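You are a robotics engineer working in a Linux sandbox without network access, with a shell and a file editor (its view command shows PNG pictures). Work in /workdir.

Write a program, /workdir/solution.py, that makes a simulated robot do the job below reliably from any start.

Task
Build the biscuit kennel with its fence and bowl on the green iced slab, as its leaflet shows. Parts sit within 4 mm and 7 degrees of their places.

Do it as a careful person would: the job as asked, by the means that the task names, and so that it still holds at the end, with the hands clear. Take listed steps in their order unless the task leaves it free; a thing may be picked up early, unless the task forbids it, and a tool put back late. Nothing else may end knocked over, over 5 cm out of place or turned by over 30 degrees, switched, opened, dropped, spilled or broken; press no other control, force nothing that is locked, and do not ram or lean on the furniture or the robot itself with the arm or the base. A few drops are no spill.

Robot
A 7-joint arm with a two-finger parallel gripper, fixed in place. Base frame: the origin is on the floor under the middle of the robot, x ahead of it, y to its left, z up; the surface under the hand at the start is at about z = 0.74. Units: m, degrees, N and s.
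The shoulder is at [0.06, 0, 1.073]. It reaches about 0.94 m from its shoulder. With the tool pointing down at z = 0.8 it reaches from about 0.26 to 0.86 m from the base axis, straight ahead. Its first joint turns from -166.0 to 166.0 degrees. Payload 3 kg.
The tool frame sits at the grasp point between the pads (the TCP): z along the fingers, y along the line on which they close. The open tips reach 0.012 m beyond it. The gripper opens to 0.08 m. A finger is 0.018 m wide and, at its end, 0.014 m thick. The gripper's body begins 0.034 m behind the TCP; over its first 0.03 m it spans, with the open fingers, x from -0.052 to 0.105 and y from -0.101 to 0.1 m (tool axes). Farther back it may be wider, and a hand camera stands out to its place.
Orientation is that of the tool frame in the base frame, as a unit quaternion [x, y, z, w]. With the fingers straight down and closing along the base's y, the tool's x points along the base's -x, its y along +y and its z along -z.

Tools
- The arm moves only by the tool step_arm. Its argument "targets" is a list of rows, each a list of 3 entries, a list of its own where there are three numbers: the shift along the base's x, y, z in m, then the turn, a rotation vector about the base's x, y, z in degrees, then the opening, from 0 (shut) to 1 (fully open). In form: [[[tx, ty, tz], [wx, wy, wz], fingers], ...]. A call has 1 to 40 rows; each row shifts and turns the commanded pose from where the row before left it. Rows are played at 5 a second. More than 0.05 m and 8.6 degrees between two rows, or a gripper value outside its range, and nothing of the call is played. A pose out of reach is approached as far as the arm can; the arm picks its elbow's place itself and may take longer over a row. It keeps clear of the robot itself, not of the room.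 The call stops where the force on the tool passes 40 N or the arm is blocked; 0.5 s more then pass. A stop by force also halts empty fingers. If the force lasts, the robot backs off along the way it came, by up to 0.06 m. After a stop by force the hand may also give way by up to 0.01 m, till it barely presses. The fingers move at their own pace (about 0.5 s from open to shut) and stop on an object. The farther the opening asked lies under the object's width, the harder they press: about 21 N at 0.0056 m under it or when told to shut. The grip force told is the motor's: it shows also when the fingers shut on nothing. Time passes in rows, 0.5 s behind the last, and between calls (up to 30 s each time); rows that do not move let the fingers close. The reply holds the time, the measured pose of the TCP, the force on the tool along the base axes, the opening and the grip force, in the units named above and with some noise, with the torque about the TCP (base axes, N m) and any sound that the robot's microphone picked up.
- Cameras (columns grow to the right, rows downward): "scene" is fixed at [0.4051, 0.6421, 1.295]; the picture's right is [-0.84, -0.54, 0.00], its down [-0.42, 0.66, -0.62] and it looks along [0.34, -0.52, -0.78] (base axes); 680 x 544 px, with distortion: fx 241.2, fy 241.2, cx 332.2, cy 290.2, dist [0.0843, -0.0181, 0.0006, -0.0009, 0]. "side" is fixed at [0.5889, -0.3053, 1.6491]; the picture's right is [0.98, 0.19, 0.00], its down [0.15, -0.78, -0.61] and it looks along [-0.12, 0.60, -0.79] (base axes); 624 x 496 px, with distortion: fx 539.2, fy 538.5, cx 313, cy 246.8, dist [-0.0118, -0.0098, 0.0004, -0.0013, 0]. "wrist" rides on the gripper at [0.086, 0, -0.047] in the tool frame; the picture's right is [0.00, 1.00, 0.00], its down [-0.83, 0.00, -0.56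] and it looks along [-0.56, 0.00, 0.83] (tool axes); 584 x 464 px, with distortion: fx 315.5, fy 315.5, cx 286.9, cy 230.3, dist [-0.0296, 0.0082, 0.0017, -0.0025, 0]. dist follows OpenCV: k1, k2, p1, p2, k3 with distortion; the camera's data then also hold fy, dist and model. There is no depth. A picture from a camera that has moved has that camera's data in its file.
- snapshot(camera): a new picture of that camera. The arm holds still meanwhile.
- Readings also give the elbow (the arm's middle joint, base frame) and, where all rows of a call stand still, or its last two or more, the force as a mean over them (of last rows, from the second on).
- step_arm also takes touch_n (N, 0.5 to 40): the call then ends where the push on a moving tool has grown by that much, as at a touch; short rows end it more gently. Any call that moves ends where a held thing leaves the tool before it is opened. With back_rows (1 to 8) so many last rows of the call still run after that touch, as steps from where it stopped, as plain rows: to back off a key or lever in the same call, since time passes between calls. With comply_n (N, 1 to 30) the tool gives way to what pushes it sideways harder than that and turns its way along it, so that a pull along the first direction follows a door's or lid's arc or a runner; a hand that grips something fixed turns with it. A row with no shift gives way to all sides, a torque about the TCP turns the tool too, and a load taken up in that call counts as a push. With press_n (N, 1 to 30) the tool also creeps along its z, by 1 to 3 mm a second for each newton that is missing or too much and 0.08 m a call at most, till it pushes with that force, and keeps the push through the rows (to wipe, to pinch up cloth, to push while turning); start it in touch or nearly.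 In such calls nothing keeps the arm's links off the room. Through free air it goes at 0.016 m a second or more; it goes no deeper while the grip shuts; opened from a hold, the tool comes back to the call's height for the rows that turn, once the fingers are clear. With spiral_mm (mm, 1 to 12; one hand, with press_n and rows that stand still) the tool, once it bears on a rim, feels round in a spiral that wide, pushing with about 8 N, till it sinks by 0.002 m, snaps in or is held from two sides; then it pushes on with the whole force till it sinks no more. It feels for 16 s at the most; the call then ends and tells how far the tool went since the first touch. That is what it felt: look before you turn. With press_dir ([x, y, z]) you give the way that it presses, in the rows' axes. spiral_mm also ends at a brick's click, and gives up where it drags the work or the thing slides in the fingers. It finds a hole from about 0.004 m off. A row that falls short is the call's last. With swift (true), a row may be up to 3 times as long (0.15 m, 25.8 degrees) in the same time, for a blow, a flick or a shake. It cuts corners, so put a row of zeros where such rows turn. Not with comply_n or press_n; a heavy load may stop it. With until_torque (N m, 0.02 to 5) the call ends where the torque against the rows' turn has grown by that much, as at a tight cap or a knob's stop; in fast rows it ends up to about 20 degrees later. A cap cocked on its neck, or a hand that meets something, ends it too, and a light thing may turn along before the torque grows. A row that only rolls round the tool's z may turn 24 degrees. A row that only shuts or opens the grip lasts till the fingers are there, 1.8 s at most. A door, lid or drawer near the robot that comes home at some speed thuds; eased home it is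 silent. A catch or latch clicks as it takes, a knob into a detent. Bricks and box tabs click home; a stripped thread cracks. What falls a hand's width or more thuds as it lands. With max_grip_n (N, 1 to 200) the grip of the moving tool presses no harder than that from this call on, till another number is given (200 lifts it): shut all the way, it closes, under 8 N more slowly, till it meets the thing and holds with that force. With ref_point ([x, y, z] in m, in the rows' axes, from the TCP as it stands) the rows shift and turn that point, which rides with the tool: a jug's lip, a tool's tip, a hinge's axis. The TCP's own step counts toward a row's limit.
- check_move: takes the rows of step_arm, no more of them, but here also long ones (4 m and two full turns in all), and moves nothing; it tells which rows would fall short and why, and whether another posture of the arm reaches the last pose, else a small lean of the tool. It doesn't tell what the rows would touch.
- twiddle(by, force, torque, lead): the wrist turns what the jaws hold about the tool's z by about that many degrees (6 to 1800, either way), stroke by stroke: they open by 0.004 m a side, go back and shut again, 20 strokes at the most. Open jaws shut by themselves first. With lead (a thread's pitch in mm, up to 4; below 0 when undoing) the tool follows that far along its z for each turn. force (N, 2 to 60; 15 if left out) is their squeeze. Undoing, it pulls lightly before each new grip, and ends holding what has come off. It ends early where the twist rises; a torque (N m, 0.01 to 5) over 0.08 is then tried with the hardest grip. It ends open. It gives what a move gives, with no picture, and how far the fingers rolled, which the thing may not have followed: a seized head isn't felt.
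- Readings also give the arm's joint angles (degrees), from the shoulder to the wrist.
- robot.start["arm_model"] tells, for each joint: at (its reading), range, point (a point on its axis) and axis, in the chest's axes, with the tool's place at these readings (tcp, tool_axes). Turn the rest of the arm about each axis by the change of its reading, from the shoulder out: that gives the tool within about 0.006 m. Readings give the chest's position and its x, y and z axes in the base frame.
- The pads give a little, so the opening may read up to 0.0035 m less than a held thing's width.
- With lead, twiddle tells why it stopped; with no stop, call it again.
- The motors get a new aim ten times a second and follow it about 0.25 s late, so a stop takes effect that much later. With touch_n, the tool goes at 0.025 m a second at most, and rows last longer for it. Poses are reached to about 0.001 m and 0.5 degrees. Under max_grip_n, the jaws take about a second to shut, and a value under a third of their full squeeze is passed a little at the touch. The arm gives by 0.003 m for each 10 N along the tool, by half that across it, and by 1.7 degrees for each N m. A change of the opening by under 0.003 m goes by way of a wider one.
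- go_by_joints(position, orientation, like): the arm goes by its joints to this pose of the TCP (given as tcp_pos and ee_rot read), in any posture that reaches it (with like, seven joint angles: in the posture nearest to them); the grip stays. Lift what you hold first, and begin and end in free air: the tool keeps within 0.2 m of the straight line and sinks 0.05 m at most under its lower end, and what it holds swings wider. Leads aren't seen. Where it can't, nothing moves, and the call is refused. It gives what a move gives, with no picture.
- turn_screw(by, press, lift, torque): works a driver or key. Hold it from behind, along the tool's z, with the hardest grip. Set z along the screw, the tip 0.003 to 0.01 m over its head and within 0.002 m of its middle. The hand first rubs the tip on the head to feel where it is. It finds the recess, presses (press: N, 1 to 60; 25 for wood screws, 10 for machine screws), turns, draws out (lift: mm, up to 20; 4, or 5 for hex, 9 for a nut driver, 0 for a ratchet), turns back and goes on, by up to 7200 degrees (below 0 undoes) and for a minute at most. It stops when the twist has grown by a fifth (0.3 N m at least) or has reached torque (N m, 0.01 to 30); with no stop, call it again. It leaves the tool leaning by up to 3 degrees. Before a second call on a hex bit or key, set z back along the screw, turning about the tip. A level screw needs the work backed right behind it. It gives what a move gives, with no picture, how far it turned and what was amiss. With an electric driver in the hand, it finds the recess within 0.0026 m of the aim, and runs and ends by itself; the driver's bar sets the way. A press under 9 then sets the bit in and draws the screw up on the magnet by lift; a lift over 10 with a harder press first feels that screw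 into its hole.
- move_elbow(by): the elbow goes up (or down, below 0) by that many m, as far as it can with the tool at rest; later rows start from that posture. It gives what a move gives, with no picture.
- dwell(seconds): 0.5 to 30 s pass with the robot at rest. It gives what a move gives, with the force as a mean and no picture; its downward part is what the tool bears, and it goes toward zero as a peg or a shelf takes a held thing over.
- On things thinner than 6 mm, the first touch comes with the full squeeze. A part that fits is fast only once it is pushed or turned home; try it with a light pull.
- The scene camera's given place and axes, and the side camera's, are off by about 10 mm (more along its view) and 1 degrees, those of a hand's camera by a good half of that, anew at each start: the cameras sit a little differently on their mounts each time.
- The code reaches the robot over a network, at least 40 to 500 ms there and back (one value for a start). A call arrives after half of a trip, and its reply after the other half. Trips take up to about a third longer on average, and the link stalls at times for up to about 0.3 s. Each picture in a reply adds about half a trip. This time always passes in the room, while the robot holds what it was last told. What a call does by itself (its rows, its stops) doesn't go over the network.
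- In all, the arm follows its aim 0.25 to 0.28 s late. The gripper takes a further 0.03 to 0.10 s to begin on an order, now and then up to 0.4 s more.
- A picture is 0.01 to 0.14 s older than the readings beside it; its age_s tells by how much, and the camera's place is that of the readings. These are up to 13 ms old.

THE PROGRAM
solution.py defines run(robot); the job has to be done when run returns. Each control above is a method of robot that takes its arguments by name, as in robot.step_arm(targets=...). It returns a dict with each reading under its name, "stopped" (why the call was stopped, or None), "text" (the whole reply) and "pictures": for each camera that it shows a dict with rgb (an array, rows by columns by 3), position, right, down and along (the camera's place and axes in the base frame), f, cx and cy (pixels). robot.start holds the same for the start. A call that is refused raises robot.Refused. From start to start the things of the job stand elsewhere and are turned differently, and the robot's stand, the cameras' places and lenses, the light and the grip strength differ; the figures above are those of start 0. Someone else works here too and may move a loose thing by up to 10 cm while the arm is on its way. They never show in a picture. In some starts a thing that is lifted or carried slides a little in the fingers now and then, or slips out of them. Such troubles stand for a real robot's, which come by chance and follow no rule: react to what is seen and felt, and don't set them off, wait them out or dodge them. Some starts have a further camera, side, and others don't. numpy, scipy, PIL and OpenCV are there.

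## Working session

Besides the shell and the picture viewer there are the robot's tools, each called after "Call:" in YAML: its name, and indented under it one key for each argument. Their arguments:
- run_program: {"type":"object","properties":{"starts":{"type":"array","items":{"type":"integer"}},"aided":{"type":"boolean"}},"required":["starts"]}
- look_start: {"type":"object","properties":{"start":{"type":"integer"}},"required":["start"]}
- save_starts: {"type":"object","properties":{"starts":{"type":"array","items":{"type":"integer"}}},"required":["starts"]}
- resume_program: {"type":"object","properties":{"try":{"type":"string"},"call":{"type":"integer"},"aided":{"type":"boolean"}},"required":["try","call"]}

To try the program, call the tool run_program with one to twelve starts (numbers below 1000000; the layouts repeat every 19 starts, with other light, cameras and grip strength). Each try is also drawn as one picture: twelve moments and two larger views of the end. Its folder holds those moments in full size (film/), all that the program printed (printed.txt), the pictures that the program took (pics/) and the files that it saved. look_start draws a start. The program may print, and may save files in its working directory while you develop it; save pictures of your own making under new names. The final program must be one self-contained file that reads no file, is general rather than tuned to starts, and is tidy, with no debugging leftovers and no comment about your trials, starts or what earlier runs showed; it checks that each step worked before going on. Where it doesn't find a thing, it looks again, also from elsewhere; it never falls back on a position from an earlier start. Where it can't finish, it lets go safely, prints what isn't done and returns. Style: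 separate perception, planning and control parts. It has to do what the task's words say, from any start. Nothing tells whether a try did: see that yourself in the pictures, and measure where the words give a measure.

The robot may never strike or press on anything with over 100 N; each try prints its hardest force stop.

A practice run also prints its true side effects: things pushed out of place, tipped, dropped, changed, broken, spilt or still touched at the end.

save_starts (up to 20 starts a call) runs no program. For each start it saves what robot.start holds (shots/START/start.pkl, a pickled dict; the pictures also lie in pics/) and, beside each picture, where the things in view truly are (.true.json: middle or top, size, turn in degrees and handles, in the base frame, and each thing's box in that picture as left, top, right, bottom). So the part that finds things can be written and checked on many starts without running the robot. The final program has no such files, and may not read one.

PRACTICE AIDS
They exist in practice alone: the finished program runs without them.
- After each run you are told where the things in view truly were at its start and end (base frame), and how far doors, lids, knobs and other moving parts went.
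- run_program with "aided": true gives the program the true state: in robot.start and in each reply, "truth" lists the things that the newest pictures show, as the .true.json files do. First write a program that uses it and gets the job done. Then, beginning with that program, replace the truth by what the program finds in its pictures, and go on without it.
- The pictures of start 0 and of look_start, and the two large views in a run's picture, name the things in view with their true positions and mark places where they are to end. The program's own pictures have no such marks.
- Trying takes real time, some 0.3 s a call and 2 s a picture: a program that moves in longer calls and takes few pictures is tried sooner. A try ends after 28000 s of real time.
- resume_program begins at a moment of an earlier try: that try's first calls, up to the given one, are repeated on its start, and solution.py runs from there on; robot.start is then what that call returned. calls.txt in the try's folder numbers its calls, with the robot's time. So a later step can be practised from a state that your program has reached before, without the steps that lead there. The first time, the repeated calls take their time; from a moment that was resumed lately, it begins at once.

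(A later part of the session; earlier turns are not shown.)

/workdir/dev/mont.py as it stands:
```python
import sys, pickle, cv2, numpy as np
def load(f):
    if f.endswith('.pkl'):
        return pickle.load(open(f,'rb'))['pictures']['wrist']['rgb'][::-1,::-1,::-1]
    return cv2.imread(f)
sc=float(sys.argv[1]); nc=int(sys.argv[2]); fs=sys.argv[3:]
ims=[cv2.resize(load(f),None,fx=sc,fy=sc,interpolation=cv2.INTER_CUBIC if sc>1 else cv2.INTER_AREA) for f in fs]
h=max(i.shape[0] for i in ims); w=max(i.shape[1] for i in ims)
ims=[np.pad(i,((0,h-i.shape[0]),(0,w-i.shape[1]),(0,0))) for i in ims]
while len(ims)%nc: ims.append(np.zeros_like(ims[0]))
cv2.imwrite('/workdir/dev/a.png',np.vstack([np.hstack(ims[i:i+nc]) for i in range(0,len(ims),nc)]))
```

View /workdir/runs/007_start0/film.png

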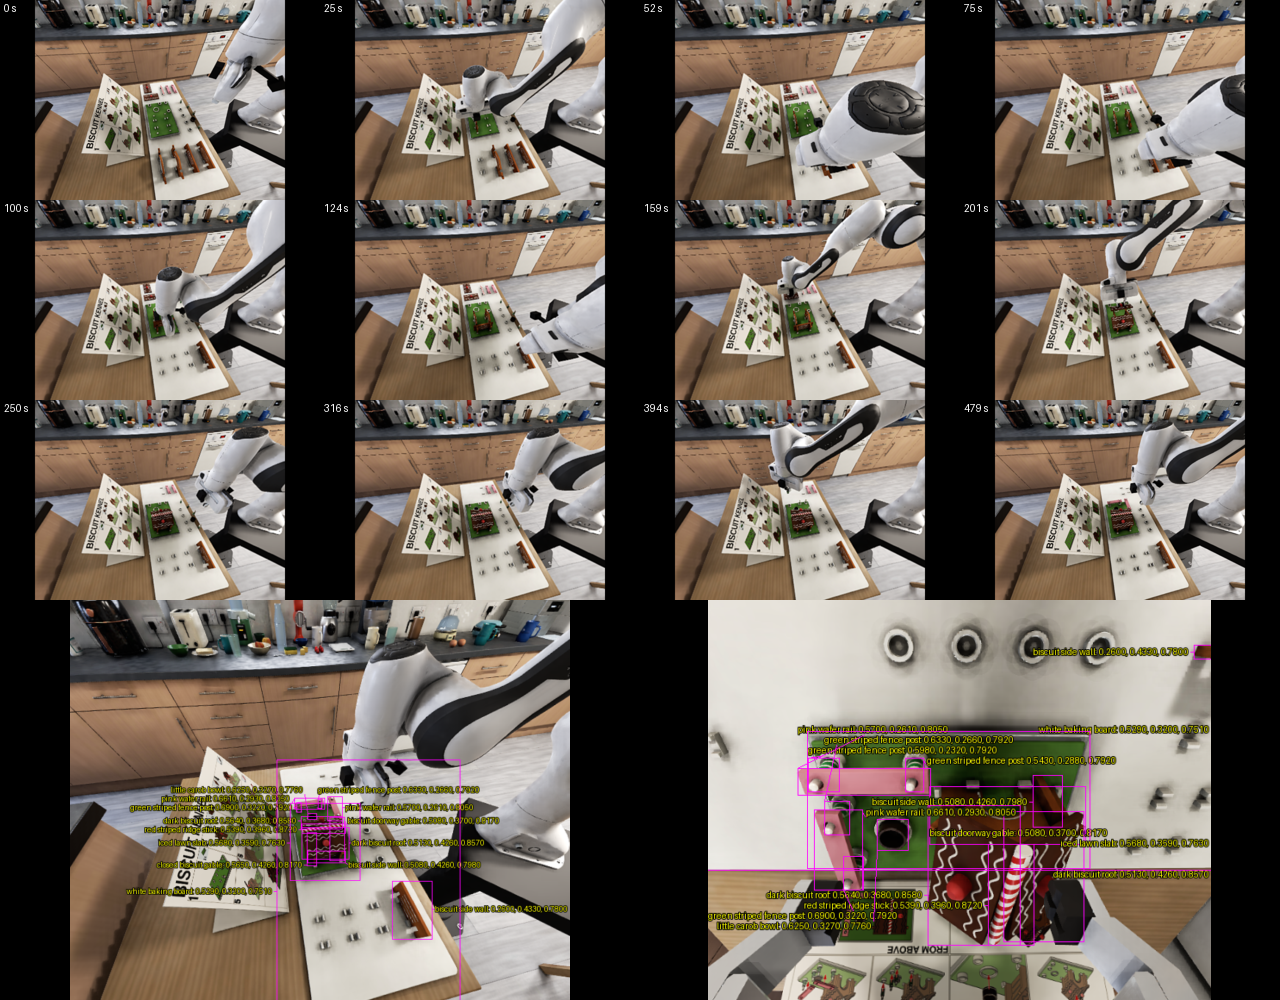

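```bash
cd /workdir && R=runs/007_start0 && python dev/mont.py 0.75 4 $R/o0.pkl $R/a0.pkl $R/b0.pkl $R/c0.pkl $R/o2.pkl $R/a2.pkl $R/b2.pkl $R/c2.pkl $R/o4.pkl $R/a4.pkl $R/b4.pkl $R/c4.pkl && cp dev/a.png dev/b.png && python dev/mont.py 0.75 4 $R/o6.pkl $R/a6.pkl $R/b6.pkl $R/c6.pkl $R/o7.pkl $R/a7.pkl $R/b7.pkl $R/c7.pkl $R/o8.pkl $R/a8.pkl $R/b8.pkl $R/c8.pkl $R/o12.pkl $R/a12.pkl $R/b12.pkl $R/c12.pkl; cat $R/printed.txt | grep -v "mean force" | head -120 | cut -c1-220; python dev/ov.py
```

```text
0 closed [-270.  115.   50.] 0.0 0
  look t=10 at [-270.5  114.6   49.8] yaw 0.0 tilt 0 | in tool [  1.2  -1.3 140.3] op 80.0 gf 0.0 F [-0.3, -0.3, -0.7]
  grip t=16 at [-270.5  114.6   49.8] yaw 0.0 tilt 0 | in tool [-0.4 -0.5 32.4] op 7.6 gf 21.3 F [-0.1, 0.7, -0.2]
  lift t=20 at [-269.8  115.3  158.8] yaw 0.0 tilt 0 | in tool [-0.2 -0.7 32.7] op 7.6 gf 21.2 F [-0.8, 0.5, -0.8]
  over t=25 at [-50.6  99.8  78.8] yaw 0.0 tilt 0 | in tool [-0.2  0.4 32.5] op 7.6 gf 20.8 F [0.5, -0.2, -0.9]
     [-0.3 -0.3  0.6] [-1.8 -0.1  2.9]
  down t=30 at [-50.6  99.8  67.8] yaw 0.0 tilt 0 | in tool [-0.2  0.  32.3] op 7.6 gf 20.4 F [-1.3, 1.2, 2.9]
  done t=34 at [-50.6  99.8  67.8] yaw 0.0 tilt 0 | in tool [-0.6  0.4 55.6] op 16.5 gf 0.2 F [0.9, 0.1, 0.6]
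1 doorway [-270.   40.   50.] 0.0 0
  look t=42 at [-270.5   39.7   49.8] yaw 0.0 tilt 0 | in tool [  0.5   0.5 140.7] op 16.5 gf 0.1 F [-0.1, -0.1, -0.4]
  grip t=48 at [-270.5   39.7   49.8] yaw 0.0 tilt 0 | in tool [ 0.4  0.  32.7] op 7.6 gf 21.3 F [-0.8, -0.2, 0.8]
  lift t=52 at [-269.8   39.   158.8] yaw 0.0 tilt 0 | in tool [ 0.2 -0.1 32.7] op 7.6 gf 21.2 F [0.3, -0.2, -1.4]
  over t=57 at [-49.9  19.9  78.8] yaw 0.0 tilt 0 | in tool [ 1.   0.4 32.3] op 7.5 gf 21.2 F [-0.3, -0.8, -0.9]
    ! stopped in row 2: the force on the tool changed by as much as was asked; the commanded pose now lies on the row's line, as far along as the tool got ["stopped in row 2: the force on the tool changed by as much as w
     [-0.3 -0.4  0.7] [0.1 0.8 1.5]
  down t=62 at [-49.9  19.9  67.8] yaw 0.0 tilt 0 | in tool [ 0.4 -0.3 32.4] op 7.5 gf 21.1 F [0.6, 0.5, 1.5]
  done t=66 at [-49.1  19.2  67.8] yaw 0.0 tilt 0 | in tool [ 1.   0.2 58.4] op 16.5 gf 0.0 F [0.4, -0.5, 0.3]
2 wall [-270.  -35.   31.] 0.0 0
  look t=74 at [-270.5  -35.3   30.8] yaw 0.0 tilt 0 | in tool [ 1.000e-01 -5.000e-01  1.578e+02] op 16.5 gf 0.0 F [0.2, -0.2, 0.0]
  grip t=81 at [-269.8  -34.6   30.8] yaw 0.0 tilt 1 | in tool [ 0.7  0.4 23.4] op 7.3 gf 20.9 F [-0.1, -0.2, 0.1]
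  lift t=85 at [-269.8  -34.6  180.8] yaw 0.0 tilt 0 | in tool [ 0.4  0.  23.5] op 7.3 gf 20.5 F [0.6, 0.2, 0.2]
  over t=92 at [-90.2  58.8 127.8] yaw -90.0 tilt 0 | in tool [ 0.5 -0.1 23.5] op 7.3 gf 20.8 F [0.3, -0.1, 0.3]
     [0.5 0.7 0.6] [0.8 1.4 3. ]
  down t=113 at [-89.4  60.9  48.8] yaw -90.0 tilt 0 | in tool [-0.1 -0.1 23.3] op 7.3 gf 21.1 F [1.6, 0.4, 3.0]
  done t=116 at [-89.4  60.9  48.8] yaw -90.0 tilt 0 | in tool [-0.5  0.6 45.5] op 16.1 gf 0.0 F [0.4, 0.2, 0.3]
3 wall [-270. -110.   31.] 0.0 0
  look t=124 at [-270.5 -110.2   30.8] yaw 0.0 tilt 0 | in tool [-3.000e-01 -1.000e-01  1.586e+02] op 16.1 gf 0.0 F [0.5, -0.3, 0.2]
  grip t=130 at [-269.8 -110.9   30.8] yaw 0.0 tilt 0 | in tool [-0.2  0.  23.2] op 7.2 gf 20.6 F [-0.7, -0.3, 0.4]
    ! stopped in row 7: the held thing left the tool; the commanded pose is now the measured one ['stopped in row 7: the held thing left the tool; the commanded pose is now the measured one']
  lift t=134 at [-270.5 -110.2   30.8] yaw 0.0 tilt 0 | in tool [  0.2   0.7 170.9] op 0.1 gf 14.9 F [-0.7, -0.2, 0.1]
  over t=141 at [-89.4  60.9  48.8] yaw -90.0 tilt 0 | in tool [  0.3  79.5 103.4] op 0.1 gf 14.8 F [0.0, -0.1, 0.3]
  DROPPED [(array([-89.44900782,  60.88189386,  48.8       ]), -90.0, 0), (array([-270.4683438 , -110.23794719,   30.8       ]), 0.0, 0)]
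4 roof [215.  85.  12.] 0.0 0
  look t=150 at [214.6  84.9  11.8] yaw 0.0 tilt 0 | in tool [ -0.3  -0.  178.2] op 0.1 gf 15.2 F [0.0, -0.3, 0.2]
  grip t=157 at [214.6  84.9  11.8] yaw 0.0 tilt 0 | in tool [ 0.1 -0.1  7.5] op 16.9 gf 21.2 F [0.5, -0.6, -0.6]
  lift t=161 at [213.9  84.2 160.8] yaw 0.0 tilt 0 | in tool [-0.1  0.2  7.2] op 16.9 gf 21.1 F [-0.6, 0.2, -0.9]
  over t=167 at [-85.9  60.2 124.8] yaw 0.0 tilt 35 | in tool [ 0.4 -0.3  7.3] op 16.9 gf 20.7 F [0.1, 0.2, 0.3]
  down t=171 at [-85.9  61.6 106.8] yaw 0.0 tilt 35 | in tool [0.2 0.1 7.6] op 16.9 gf 20.9 F [0.1, 0.7, 1.2]
  done t=174 at [-85.2  63.7 107.8] yaw 0.0 tilt 35 | in tool [ 0.8 -2.8 30.3] op 25.9 gf 0.0 F [0.9, -0.3, -0.3]
5 roof [334. 103.  12.] -89.0 0
  look t=184 at [334.1 102.6  11.8] yaw -89.0 tilt 0 | in tool [  0.3  -1.  178. ] op 25.9 gf 0.0 F [0.3, -0.7, 1.1]
    ! None ['stops so far: 1, the hardest at 40 N']
  grip t=191 at [334.8 103.3  11.8] yaw -89.0 tilt 0 | in tool [-0.6  0.4  7.3] op 16.9 gf 20.9 F [0.4, 0.1, -0.1]
    ! None ['stops so far: 1, the hardest at 40 N']
    ! None ['stops so far: 1, the hardest at 40 N']
  lift t=195 at [334.8 103.3 158.8] yaw -91.0 tilt 0 | in tool [-0.4  0.9 10.4] op 16.4 gf 21.0 F [-0.5, 0.2, -0.2]
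    ! None ['stops so far: 1, the hardest at 40 N']
    ! None ['stops so far: 1, the hardest at 40 N']
    ! None ['stops so far: 1, the hardest at 40 N']
  over t=202 at [-17.3  58.1 122.8] yaw -3.0 tilt 35 | in tool [-1.1  1.1 10. ] op 16.4 gf 21.2 F [-0.2, -1.1, -0.3]
    ! None ['stops so far: 1, the hardest at 40 N']
    ! None ['stops so far: 1, the hardest at 40 N']
    ! stopped in row 4: the force on the tool changed by as much as was asked; the commanded pose now lies on the row's line, as far along as the tool got ['stops so far: 1, the hardest at 40 N', "stopped in row 4: the f
     [1.5 0.2 1.8] [ 0.8 -0.8  1.7]
  down t=207 at [-15.9  59.5 107.8] yaw -3.0 tilt 35 | in tool [-0.5  0.7 10.2] op 16.4 gf 21.0 F [0.0, -1.2, 1.7]
    ! None ['stops so far: 1, the hardest at 40 N']
  done t=210 at [-13.8  58.8 107.8] yaw 0.0 tilt 35 | in tool [ 0.9  1.5 32.8] op 26.4 gf 0.0 F [0.7, 0.4, 0.2]
    ! None ['stops so far: 1, the hardest at 40 N']
6 stick [270. -25.  14.] 90.0 90
    ! None ['stops so far: 1, the hardest at 40 N']
    ! None ['stops so far: 1, the hardest at 40 N']
    ! None ['stops so far: 1, the hardest at 40 N']
  look t=219 at [269.8 -25.4  13.8] yaw 90.0 tilt 90 | in tool [  1.6  -0.4 175.7] op 26.4 gf 0.0 F [0.3, -0.3, -0.2]
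    ! None ['stops so far: 1, the hardest at 40 N']
    ! None ['stops so far: 1, the hardest at 40 N']
  grip t=226 at [269.8 -25.4  13.8] yaw 90.0 tilt 90 | in tool [ 1.1 -0.1  7.4] op 10.9 gf 21.1 F [-0.3, 0.4, -0.1]
    ! None ['stops so far: 1, the hardest at 40 N']
    ! None ['stops so far: 1, the hardest at 40 N']
  lift t=230 at [271.2 -25.4 148.8] yaw 90.0 tilt 90 | in tool [1.4 0.4 7.8] op 10.9 gf 20.5 F [-0.2, -0.4, -0.4]
    ! None ['stops so far: 1, the hardest at 40 N']
    ! None ['stops so far: 1, the hardest at 40 N']
    ! None ['stops so far: 1, the hardest at 40 N']
  over t=237 at [-51.3  59.5 133.8] yaw 0.0 tilt 90 | in tool [ 1.4 -0.4  6.9] op 10.9 gf 21.3 F [-0.1, 0.6, 0.4]
    ! None ['stops so far: 1, the hardest at 40 N']
    ! None ['stops so far: 1, the hardest at 40 N']
     [-1.2  0.5 -0.2] [-1.1  0.1  5. ]
  down t=240 at [-51.3  59.5 125.8] yaw 1.0 tilt 90 | in tool [1.1 0.1 7.5] op 10.9 gf 20.9 F [-0.7, 0.9, 5.0]
    ! None ['stops so far: 1, the hardest at 40 N']
  done t=243 at [-49.9  59.5 123.8] yaw 0.0 tilt 90 | in tool [-0.5 -1.6 31.2] op 20.1 gf 0.0 F [-0.5, -0.1, -0.2]
    ! None ['stops so far: 1, the hardest at 40 N']
7 bowl [ -62. -159.    9.] -134.0 0
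    ! None ['stops so far: 1, the hardest at 40 N']
    ! None ['stops so far: 1, the hardest at 40 N']
    ! None ['stops so far: 1, the hardest at 40 N']
  look t=250 at [ -61.9 -159.     8.8] yaw -134.0 tilt 0 | in tool [ 7.000e-01 -1.000e-01  1.809e+02] op 20.1 gf 0.1 F [0.3, -0.2, 0.3]
    ! None ['stops so far: 1, the hardest at 40 N']
    ! None ['stops so far: 1, the hardest at 40 N']
  grip t=256 at [ -64.  -159.7    9.8] yaw -133.0 tilt 0 | in tool [ 0.5  0.3 10.4] op 30.6 gf 20.6 F [-0.4, -0.1, -0.1]
    ! None ['stops so far: 1, the hardest at 40 N']
    ! None ['stops so far: 1, the hardest at 40 N']
  lift t=260 at [ -62.6 -159.7  159.8] yaw -133.0 tilt 0 | in tool [ 0.3  0.  10.6] op 30.6 gf 20.8 F [-0.8, -0.6, -0.3]
    ! None ['stops so far: 1, the hardest at 40 N']
    ! None ['stops so far: 1, the hardest at 40 N']
    ! None ['stops so far: 1, the hardest at 40 N']
  over t=268 at [62.6 72.9 36.8] yaw -43.0 tilt 0 | in tool [ 0.  -0.5 10.9] op 30.6 gf 21.1 F [0.6, 0.2, -0.6]
    ! None ['stops so far: 1, the hardest at 40 N']
    ! stopped in row 4: the force on the tool changed by as much as was asked; the commanded pose now lies on the row's line, as far along as the tool got ['stops so far: 1, the hardest at 40 N', "stopped in row 4: the f
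     [-1.1 -0.4 -0.4] [-0.8  0.   1.4]
  down t=271 at [62.6 72.9 26.8] yaw -43.0 tilt 0 | in tool [-0.3 -0.3 11.3] op 30.6 gf 21.3 F [-0.6, 0.6, 1.4]
    ! None ['stops so far: 1, the hardest at 40 N']
  done t=274 at [63.3 72.2 26.8] yaw -43.0 tilt 0 | in tool [ 0.3  1.2 35.1] op 39.8 gf 0.0 F [-0.3, 0.8, -0.1]
    ! None ['stops so far: 1, the hardest at 40 N']
8 post [ -16. -189.   16.] 172.0 0
    ! None ['stops so far: 1, the hardest at 40 N']
    ! None ['stops so far: 1, the hardest at 40 N']
    ! None ['stops so far: 1, the hardest at 40 N']
  look t=283 at [ -15.9 -189.4   15.8] yaw 172.0 tilt 0 | in tool [ -2.1   0.9 173. ] op 39.8 gf 0.0 F [0.0, -0.1, -0.6]
    ! None ['stops so far: 1, the hardest at 40 N']
    ! None ['stops so far: 1, the hardest at 40 N']
  grip t=290 at [ -16.6 -188.7   15.8] yaw 171.0 tilt 0 | in tool [-1.1 -0.2 10.6] op 13.1 gf 20.8 F [-0.1, -0.3, -0.1]
    ! None ['stops so far: 1, the hardest at 40 N']
    ! None ['stops so far: 1, the hardest at 40 N']
  lift t=294 at [ -15.2 -188.7  175.8] yaw 171.0 tilt 0 | in tool [-1.1 -0.2 10.1] op 13.1 gf 21.0 F [-0.2, 0.3, -0.2]
    ! None ['stops so far: 1, the hardest at 40 N']
    ! None ['stops so far: 1, the hardest at 40 N']
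    ! None ['stops so far: 1, the hardest at 40 N']
  over t=301 at [ 32.2 -14.1  57.8] yaw -99.0 tilt 0 | in tool [-0.1  0.2 10.3] op 13.1 gf 20.9 F [-0.1, -0.2, -0.3]
    ! None ['stops so far: 1, the hardest at 40 N']
    ! None ['stops so far: 1, the hardest at 40 N']
    ! stopped in row 4: the force on the tool changed by as much as was asked; the commanded pose now lies on the row's line, as far along as the tool got ['stops so far: 1, the hardest at 40 N', "stopped in row 4: the f
--- 0 org [0.529 0.32 ] -45.0 sh [0.06, 0.0, 0.0] 16
    gable -270 114 749 0  | gable -270 40 749 0  | wall -270 -35 749 0  | wall -270 -110 749 0  | roof 215 85 749 0  | roof 335 102 749 -89  | stick 270 -26 756 90 90 | post -15 -190 740   | post -119 -175 740   | post 105 -137 749   | post 52 -177 740   | rail 270 -81 756 0  | rail 270 -136 756 0  | bowl -61 -159 749   | board 0 0 740 0  | slab 0 55 749 0 
--- 1 org [0.564 0.285] -45.0 sh [0.06, 0.0, 0.0] 16
    roof 215 85 749 0  | roof 321 85 749 0  | post 166 -139 749   | post -202 -6 749   | post 86 -190 740   | post -82 -76 749   | bowl -39 -184 740  
--- 2 org [0.564 0.426] -45.0 sh [0.06, 0.0, 0.0] 14
    roof 215 85 749 0  | roof 362 71 749 136  | post -15 -175 740   | post -363 -181 740   | post 183 -71 749   | post -243 -137 749   | bowl 69 -156 749  
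--- 3 org [0.564 0.285] -45.0 sh [0.06, 0.0, 0.0] 14
    roof 215 85 749 0  | roof 331 61 749 190  | post -172 92 749   | post 4 -180 740   | post 42 -190 740   | post -162 -159 749   | bowl 149 -136 749  
--- 4 org [0.635 0.355] -45.0 sh [0.06, 0.0, 0.0] 16
    roof 215 85 749 0  | roof 320 85 749 0  | post 75 -150 749   | post 81 -82 749   | post -275 88 749   | post 158 63 749   | bowl 166 -124 749  
--- 5 org [0.635 0.355] -45.0 sh [0.06, 0.0, 0.0] 14
    roof 215 85 749 0  | roof 320 85 749 0  | post -188 -147 749   | post 117 -90 749   | post -58 -76 749   | post 190 -152 749   | bowl -80 -154 749  
--- 6 org [0.458 0.391] -45.0 sh [0.06, 0.0, 0.0] 16
    roof 215 85 749 0  | roof 385 9 749 0  | post -28 -140 749   | post -100 -153 749   | post 145 -132 749   | post 101 -88 749   | bowl 387 -94 749  
--- 7 org [0.635 0.285] -45.0 sh [0.06, 0.0, 0.0] 16
    roof 215 85 749 0  | roof 391 49 749 5  | post -150 -159 749   | post -341 -75 749   | post -169 -117 749   | post -248 -144 749   | bowl -46 -176 738  24
--- 8 org [0.494 0.355] -45.0 sh [0.06, 0.0, 0.0] 16
    roof 215 85 749 0  | roof 320 85 749 0  | post -182 -60 749   | post -278 -153 749   | post -82 -161 749   | post -180 -112 749   | bowl 12 -111 750  
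--- 9 org [0.6   0.249] -45.0 sh [0.06, 0.0, 0.0] 14
    roof 215 85 749 0  | roof 334 62 749 -3  | post 3 -105 749   | post -254 -163 749   | post -196 -65 749   | post 86 -103 749   | bowl 380 -39 749  
--- 10 org [0.6   0.461] -45.0 sh [0.06, 0.0, 0.0] 14
    roof 215 85 749 0  | roof 358 40 749 76  | post -295 -175 740   | post -87 -189 740   | post -28 -149 749   | post 156 -125 749   | bowl 96 -161 749  
--- 11 org [0.494 0.426] -45.0 sh [0.06, 0.0, 0.0] 16
    roof 215 85 749 0  | roof 320 85 749 0  | post -80 -156 749   | post -284 -143 749   | post -219 66 749   | post 156 74 749   | bowl -189 -176 737  24
--- 12 org [0.6   0.391] -45.0 sh [0.06, 0.0, 0.0] 15
    roof 216 84 749 0  | roof 337 69 749 -9  | post 27 -85 749   | post -248 -63 749   | post 306 -192 740   | post 36 -173 740   | bowl 136 -163 749  
--- 13 org [0.565 0.426] -45.0 sh [0.06, 0.0, 0.0] 14
    roof 214 84 749 0  | roof 352 78 749 120  | post -193 67 749   | post -220 9 749   | post -161 -7 749   | post 52 -188 740   | bowl 155 -141 749  
--- 14 org [0.529 0.391] -45.0 sh [0.06, 0.0, 0.0] 14
    roof 215 85 749 0  | roof 385 49 749 183  | post -281 -1 749   | post -131 -131 749   | post -209 -139 749   | post 96 -71 749   | bowl 159 -70 749  
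--- 15 org [0.494 0.355] -45.0 sh [0.06, 0.0, 0.0] 16
    roof 215 85 749 0  | roof 394 33 749 181  | post -262 -175 740   | post 209 -189 740   | post 16 -78 749   | post -307 -76 749   | bowl 171 -96 749  
--- 16 org [0.565 0.426] -45.0 sh [0.06, 0.0, 0.0] 14
    roof 214 84 749 0  | roof 320 85 749 0  | post -76 -59 749   | post -177 11 749   | post -294 -76 749   | post 170 -52 749   | bowl 159 -150 749  
--- 17 org [0.635 0.426] -45.0 sh [0.06, 0.0, 0.0] 15
    roof 215 85 749 0  | roof 335 59 749 -57  | post -172 76 749   | post -315 -70 749   | post -276 73 749   | post 350 -64 749   | bowl -58 -154 749  
--- 18 org [0.6  0.32] -45.0 sh [0.06, 0.0, 0.0] 14
    roof 215 85 749 0  | roof 320 84 749 0  | post -361 50 749   | post -189 -15 749   | post -305 -187 740   | post -208 69 749   | bowl 25 -182 740  
```

View /workdir/dev/b.png

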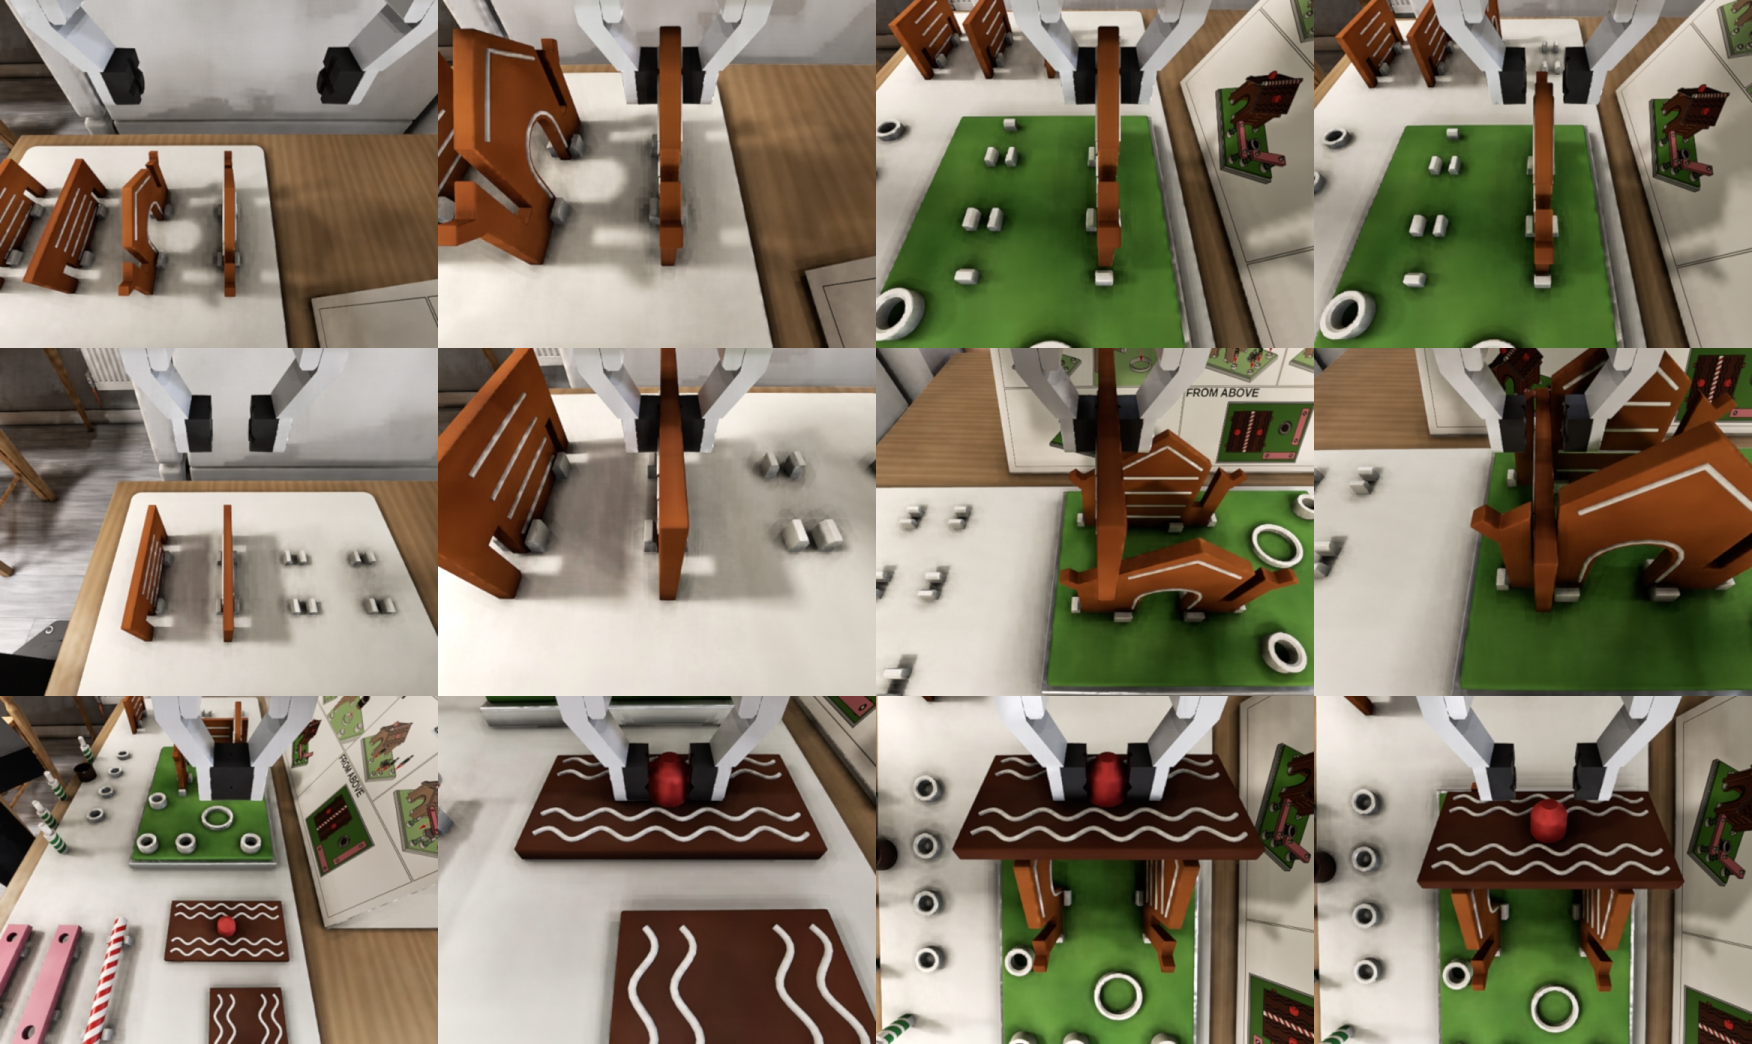

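View /workdir/dev/a.png

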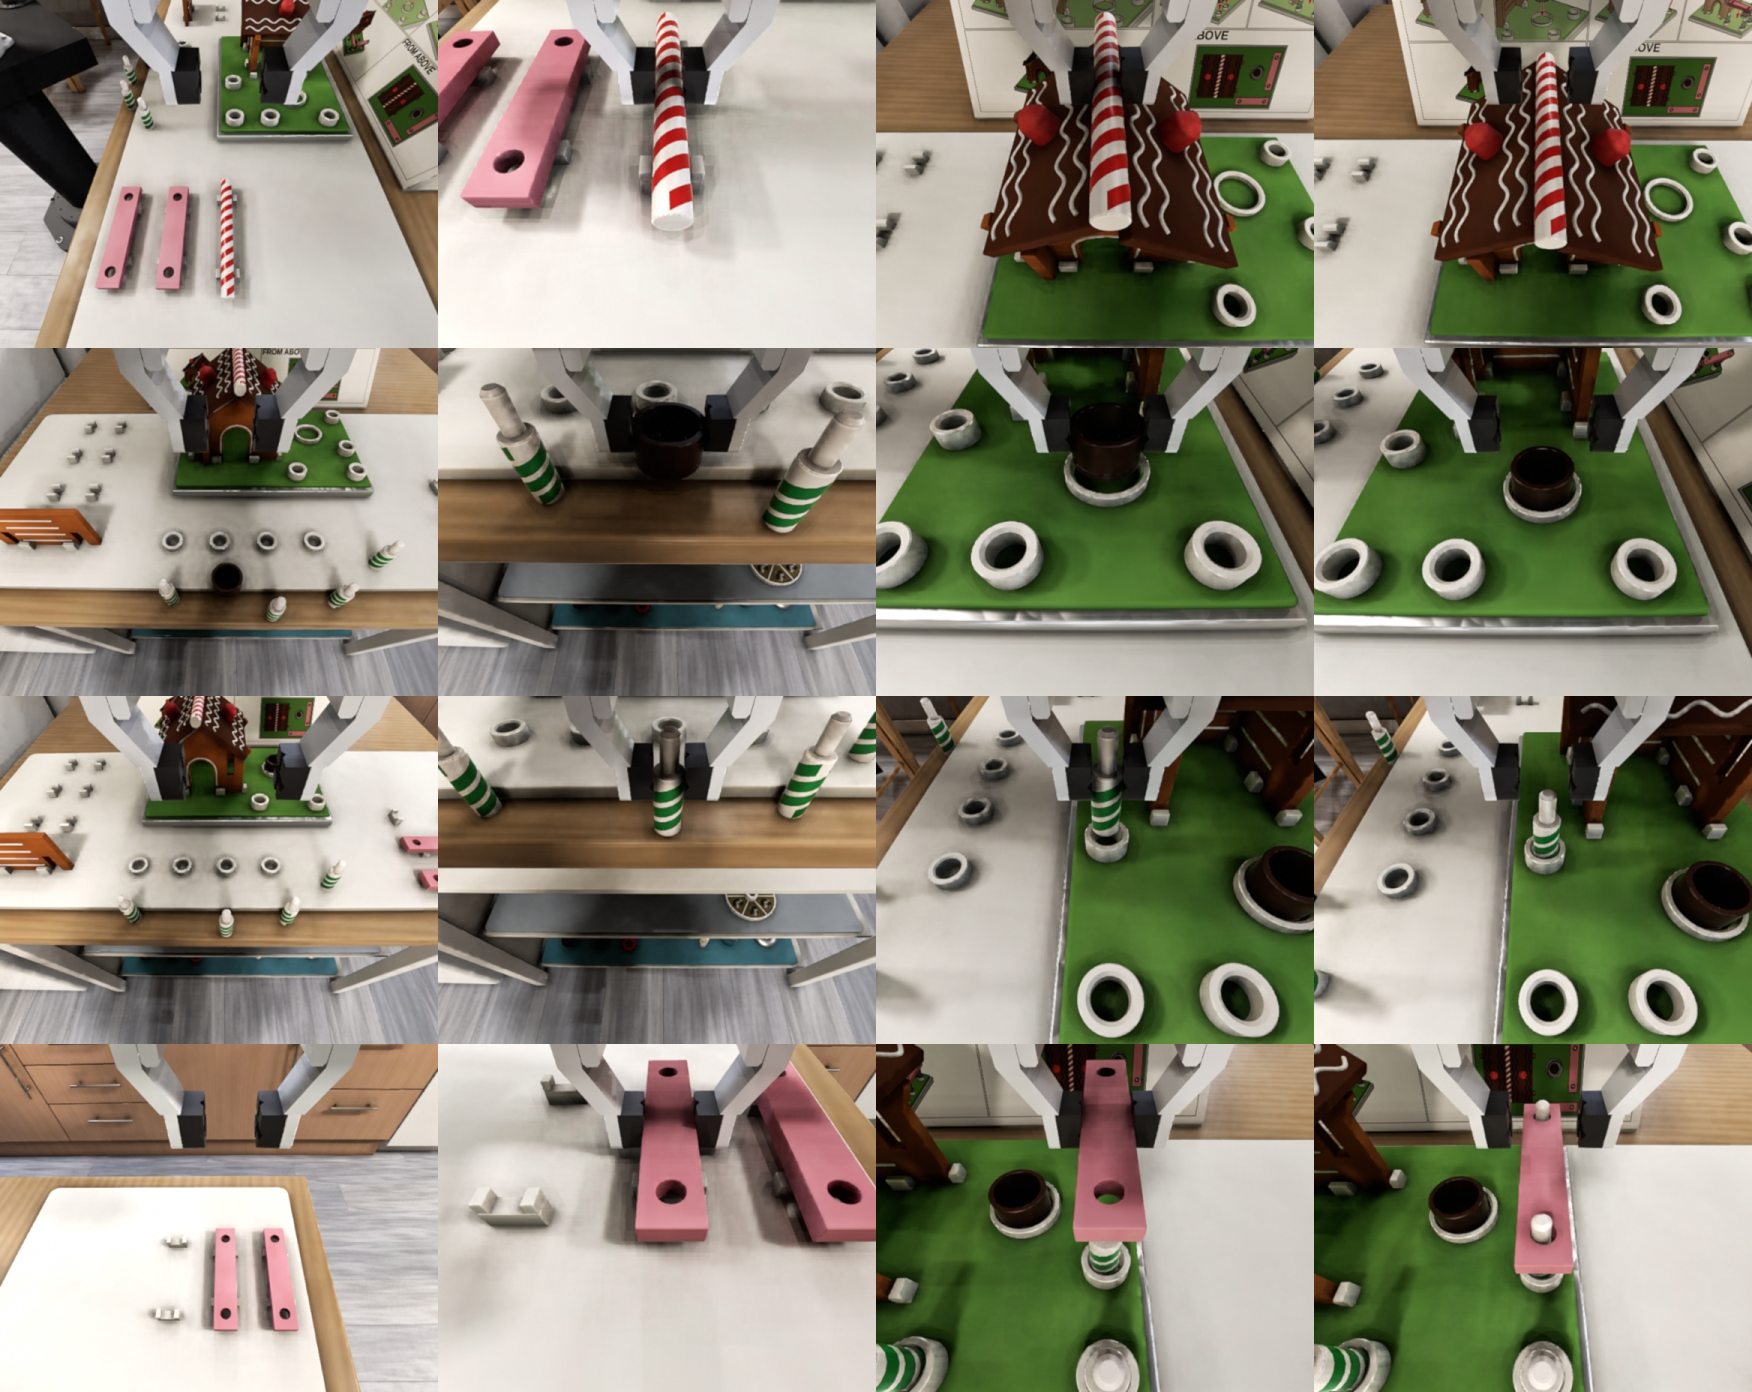

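```bash
cd /workdir && df -h . | tail -1; du -sh runs/*; ls runs/007_start0 runs/007_start0/pics | head -90 | tr '\n' ' '; echo; sed -n 70,135p runs/007_start0/calls.txt | cut -c1-200; python - <<'E'
import pickle,numpy as np
d=pickle.load(open('shots/0/start.pkl','rb'))
print(d.keys()); print(d['arm_model'])
r=pickle.load(open('runs/007_start0/a5.pkl','rb')); print(r.keys()); print(r['text']); print(r['truth'][:2] if isinstance(r['truth'],list) else r['truth'].keys()); print({k:v for k,v in r['pictures']['wrist'].items() if k!='rgb'})
E
```

```text
/dev/vda        252G  1.7G   80G   2% /
23M	runs/002_start0
43M	runs/003_start0
23M	runs/004_start0
13M	runs/005_start0
6.2M	runs/006_start0
70M	runs/007_start0
runs/007_start0: a0.pkl a1.pkl a10.pkl a11.pkl a12.pkl a13.pkl a2.pkl a3.pkl a4.pkl a5.pkl a6.pkl a7.pkl a8.pkl a9.pkl b0.pkl b1.pkl b10.pkl b11.pkl b12.pkl b13.pkl b2.pkl b3.pkl b4.pkl b5.pkl b6.pkl b7.pkl b8.pkl b9.pkl c0.pkl c1.pkl c10.pkl c11.pkl c12.pkl c13.pkl c2.pkl c4.pkl c5.pkl c6.pkl c7.pkl c8.pkl c9.pkl calls.txt d3.pkl end.pkl film film.png o0.pkl o1.pkl o10.pkl o11.pkl o12.pkl o13.pkl o2.pkl o3.pkl o4.pkl o5.pkl o6.pkl o7.pkl o8.pkl o9.pkl pics printed.txt solution.py  runs/007_start0/pics: 000_scene.json 000_scene.png 000_side.json 000_side.png 000_wrist.json 000_wrist.png 006_wrist.json 006_wrist.png 012_wrist.json 012_wrist.png 020_wrist.json 020_wrist.png 027_wrist.json 027_wrist.png 033_wrist.json 033_wrist.png 039_wrist.json 039_wrist.png 047_wrist.json 047_wrist.png 054_wrist.json 054_wrist.png 061_wrist.json 061_wrist.png 
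70 106.9 s step_arm
71 108.3 s step_arm
72 109.8 s step_arm
73 111.3 s step_arm
74 112.6 s step_arm
75 113.7 s step_arm
76 115.7 s step_arm
77 115.9 s snapshot
78 117.8 s step_arm
79 118.7 s step_arm
80 121.4 s step_arm
81 124.0 s step_arm
82 124.2 s snapshot
83 126.1 s step_arm
84 128.6 s step_arm
85 129.6 s step_arm
86 130.5 s step_arm
87 130.6 s snapshot
88 132.2 s step_arm
89 134.4 s step_arm
90 137.0 s step_arm
91 139.7 s step_arm
92 141.3 s step_arm
93 141.5 s snapshot
94 141.7 s snapshot
95 143.5 s step_arm
96 145.0 s step_arm
97 147.6 s step_arm
98 150.3 s step_arm
99 150.4 s snapshot
100 152.6 s step_arm
101 155.0 s step_arm
102 156.1 s step_arm
103 157.0 s step_arm
104 157.1 s snapshot
105 158.7 s step_arm
106 160.8 s step_arm
107 162.8 s step_arm
108 165.1 s step_arm
109 166.6 s step_arm
110 166.7 s snapshot
111 168.3 s step_arm
112 169.7 s step_arm
113 171.2 s step_arm
114 172.3 s step_arm
115 174.3 s step_arm
116 174.5 s snapshot
117 176.2 s step_arm
118 177.9 s step_arm
119 181.8 s step_arm
120 184.2 s step_arm
121 184.4 s snapshot
122 186.6 s step_arm
123 189.2 s step_arm
124 190.1 s step_arm
125 191.0 s step_arm
126 191.1 s snapshot
127 192.7 s step_arm
128 194.8 s step_arm
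129 197.4 s step_arm
130 200.5 s step_arm
131 202.0 s step_arm
132 202.1 s snapshot
133 203.7 s step_arm
134 205.1 s step_arm
135 207.0 s step_arm
dict_keys(['stopped', 'text', 'clock', 'tcp_pos', 'ee_rot', 'wrist_force', 'wrist_torque', 'opening', 'grip_force', 'joint angles', 'elbow', 'chest position', 'chest axes', 'pictures', 'arm_model'])
{'at': [47.67, -18.53, 0.03, 136.95, 0.01, 61.58, 47.7], 'range': [[-164.0, 164.0], [-99.0, 99.0], [-164.0, 164.0], [6.0, 174.0], [-164.0, 164.0], [-33.0, 179.0], [-209.0, 119.0]], 'point': [[0.06, 0.0, 0.0], [0.06, 0.0, 0.0], [-0.0076, -0.0743, 0.2996], [0.045, -0.0164, 0.3258], [0.2987, 0.2624, 0.2156], [0.2987, 0.2624, 0.2156], [0.358, 0.3275, 0.1086]], 'axis': [[0.0, 0.0, 1.0], [-0.7393, 0.6734, 0.0], [-0.214, -0.235, 0.9481], [-0.7397, 0.673, -0.0002], [0.5919, 0.6505, -0.4759], [-0.7396, 0.673, -0.0001], [0.0001, 0.0, -1.0]], 'slides': [False, False, False, False, False, False, False], 'tcp': [0.358, 0.3275, 0.0086], 'tool_axes': [[-1.0, 0.0, -0.0001], [-0.0001, 1.0, 0.0], [0.0001, 0.0, -1.0]]}
dict_keys(['stopped', 'text', 'taken', 'truth', 'pictures', 'tool', 'F', 'opening'])
taken
[{'name': 'closed biscuit gable', 'centre': [0.565, 0.425, 0.817], 'size': [0.134, 0.008, 0.1], 'yaw': -45.0, 'tilt': 0, 'foot_top_z': [0.767, 0.867]}, {'name': 'biscuit doorway gable', 'centre': [0.508, 0.369, 0.817], 'size': [0.134, 0.008, 0.1], 'yaw': -45.0, 'tilt': 0, 'foot_top_z': [0.767, 0.867]}]
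{'position': array([0.7796, 0.0931, 0.8161]), 'right': array([-7.221e-01,  6.918e-01, -3.000e-04]), 'down': array([0.5713, 0.5967, 0.5635]), 'along': array([ 0.39  ,  0.4067, -0.8261]), 'f': 315.5, 'cx': 286.9, 'cy': 230.3, 'fy': 315.5, 'dist': array([-0.0296,  0.0082,  0.0017, -0.0025,  0.    ]), 'model': 'radial', 'age_s': 0.036}
```

```bash
cd /workdir && python - <<'E'
import cv2,numpy as np
ims=[cv2.resize(cv2.imread(f'shots/{s}/pics/000_wrist.png')[::-1,::-1],None,fx=.6,fy=.6,interpolation=cv2.INTER_AREA) for s in range(19)]
ims.append(ims[0]*0)
cv2.imwrite('dev/a.png',np.vstack([np.hstack(ims[i:i+5]) for i in range(0,20,5)]))
E
cat dev/dims.py | head -120
```

```text
from eng import *
VS=allviews(); pick=lambda s:[VS[k] for k in s.split()]
def slab(P):
    z=P['z']; S=[]
    for n in 'abcd': S.append(lathe([(P['r'],z),(P['r'],z+P['h'])])+[P[n+'x'],P[n+'y'],0])
    S.append(lathe([(P['rb'],z),(P['rb'],z+P['hb_'])])+[P['bowlx'],P['bowly'],0])
    for gy in (P['g1'],P['g2']):
        for sx in(-1,1):
            prof=[(0,z),(P['t'],z),(P['t'],z+P['ch']),(P['cw'],z+P['ch']),(0,z+P['ch']-P['cd'])]
            for sy in (-1,1):
                S.append(np.array([(P['kx']+sx*P['cx']+e*P['cl'],gy+sy*(P['gap']+a),b) for a,b in prof for e in(-1,1)]))
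            prof=[(0,z),(P['st'],z),(P['st'],z+P['sh']),(P['cw'],z+P['sh']),(0,z+P['sh']-P['cd'])]
            S.append(np.array([(P['kx']+sx*(P['stop']+a),gy+e*P['sl'],b) for a,b in prof for e in(-1,1)]))
    return [apply(turn(z=P['yaw']),s) for s in S]
par=dict(z=17,r=12.5,h=12,ax=33,ay=-13,bx=112,by=-13,cx_=0,dx=112,dy=114,cy=35,rb=21.5,hb_=5,bowlx=65,bowly=73,g1=20,g2=100,t=6,ch=8,cw=2,cd=3,kx=-50,cx=27,cl=7,gap=4.6,st=6,sh=8,stop=59,sl=5,yaw=0)
par['ccx']=112
def slab2(P):
    S=slab(P); S[2]=apply(turn(z=P['yaw']),lathe([(P['r'],P['z']),(P['r'],P['z']+P['h'])])+[P['ccx'],P['cy'],0]); return S
del par['cx_']
vs=pick('v05 v06 v07 w00 w01 w02 w03 w04 w05 w06 w07 w08')
fr=[k for k in par if k!='yaw']+['bias']
P=fitdims(slab2,par,vs,fr,rounds=(5,4,3,2.5,2.5))
P=fitdims(slab2,P,vs,fr+['hx','hy','hz','ha','hb','hc'],rounds=(2.5,2.5))
def gable(P):
    sl=np.tan(np.radians(P['slope'])); top=lambda x:P['H']-abs(x)*sl
    a,b=P['si'],P['so']; w=P['w']; c=np.cos(np.radians(P['slope'])); s=np.sin(np.radians(P['slope']))
    L=np.array([P['lx'],top(P['lx'])]); n=np.array([s,c]); d=np.array([c,-s])
    lip=[L+n*P['lh'],L+n*P['lh']+d*P['lw'],L+d*P['lw']-n*8,L-n*8]
    arm=[(b,0),(w,0),(w,top(w)),(b,top(b))]
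    O=[[(-a,0),(a,0),(a,top(a)),(0,P['H']),(-a,top(a))],arm,mirrored(arm),lip,mirrored(lip),[(-w,0),(w,0),(w,P['sz']),(-w,P['sz'])]]
    return [apply(move(P['x'+k],P['y'+k],P['z'])@turn(z=P['a'+k]),prism(o,P['t'])) for o in O for k in '12']
fitdims(gable,dict(slope=35,H=100,si=35,so=45,w=58,lx=54.5,lh=8,lw=9,sz=29,t=4,x1=-270,y1=40,a1=0,x2=-270,y2=115,a2=0,z=0),pick('v08 v10 v11 w09 w11 w12 w13 w14 w10'))
def wall(P):
    leg=[(P['so'],P['c']),(P['so']+P['c'],0),(P['w'],0),(P['w'],P['H']),(P['so'],P['H'])]
    mid=[(P['si'],P['c']),(P['si']-P['c'],0),(P['si'],P['H'])]
    O=[leg,mirrored(leg),mid+mirrored(mid),[(-P['w'],P['sz']),(P['w'],P['sz']),(P['w'],P['H']),(-P['w'],P['H'])]]
    return [apply(move(P['x'+k],P['y'+k],P['z'])@turn(z=P['a'+k]),prism(o,P['t'])) for o in O for k in '12']
fitdims(wall,dict(H=62,si=35,so=45,w=58,c=2,sz=29,t=4,x1=-270,y1=-35,a1=0,x2=-270,y2=-110,a2=0,z=0),pick('v08 v09 v10 w09 w10 w12 w13 w14 w15 w16'))
def rail(P): return [apply(move(P['x'+k],P['y'+k],P['z'])@turn(z=P['a'+k]),box(-P['l'],P['l'],-P['w'],P['w'],0,P['H'])) for k in '12']
fitdims(rail,dict(l=54,w=11,H=8,z=7,x1=270,y1=-80,a1=0,x2=270,y2=-135,a2=0),pick('v12 w20 w21 w22 w18'))
def roof(P): return [apply(move(P['x'+k],P['y'+k],P['z'])@turn(z=P['a'+k]),box(-P['w'],P['w'],-P['l'],P['l'],0,P['H'])) for k in '12']
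fitdims(roof,dict(l=62,w=33,H=6,z=0,x1=215,y1=85,a1=0,x2=335,y2=102,a2=91),pick('v12 v13 w21 w22 w23 w24 w25'))
def knob(P): return [lathe([(P['r0'],6),(P['r'],P['h1']),(P['r2'],P['H'])])+[P['x'+k],P['y'+k],0] for k in '12']
fitdims(knob,dict(r0=9.5,r=9,h1=20,r2=4,H=24,x1=215,y1=85,x2=335,y2=102),pick('v12 v13 w21 w22 w23 w24 w25 w18 w20'))
def bowl(P): return [lathe([(P['r0'],0),(P['r'],P['c']),(P['r'],P['H'])])+[P['x'],P['y'],P['z']]]
fitdims(bowl,dict(r0=14,r=16,c=2,H=18,x=-61,y=-159,z=0),pick('v14 w17 w19 w12 w11 w09'))
def post(P): return [s+[P['x'+k],P['y'+k],P['z']+dz] for k,dz in zip('1234',(0,-9,-9,-9)) for s in (lathe([(P['r0'],0),(P['r'],2),(P['r'],P['h'])]),lathe([(P['p'],P['h']),(P['p'],P['H']-2.5),(P['p2'],P['H'])]))]
fitdims(post,dict(r0=5.5,r=7,h=33,p=4,p2=2,H=50,z=0,x1=105,y1=-137,x2=-15,y2=-190,x3=-119,y3=-175,x4=52,y4=-177),pick('v14 w17 w18 w19'))
```

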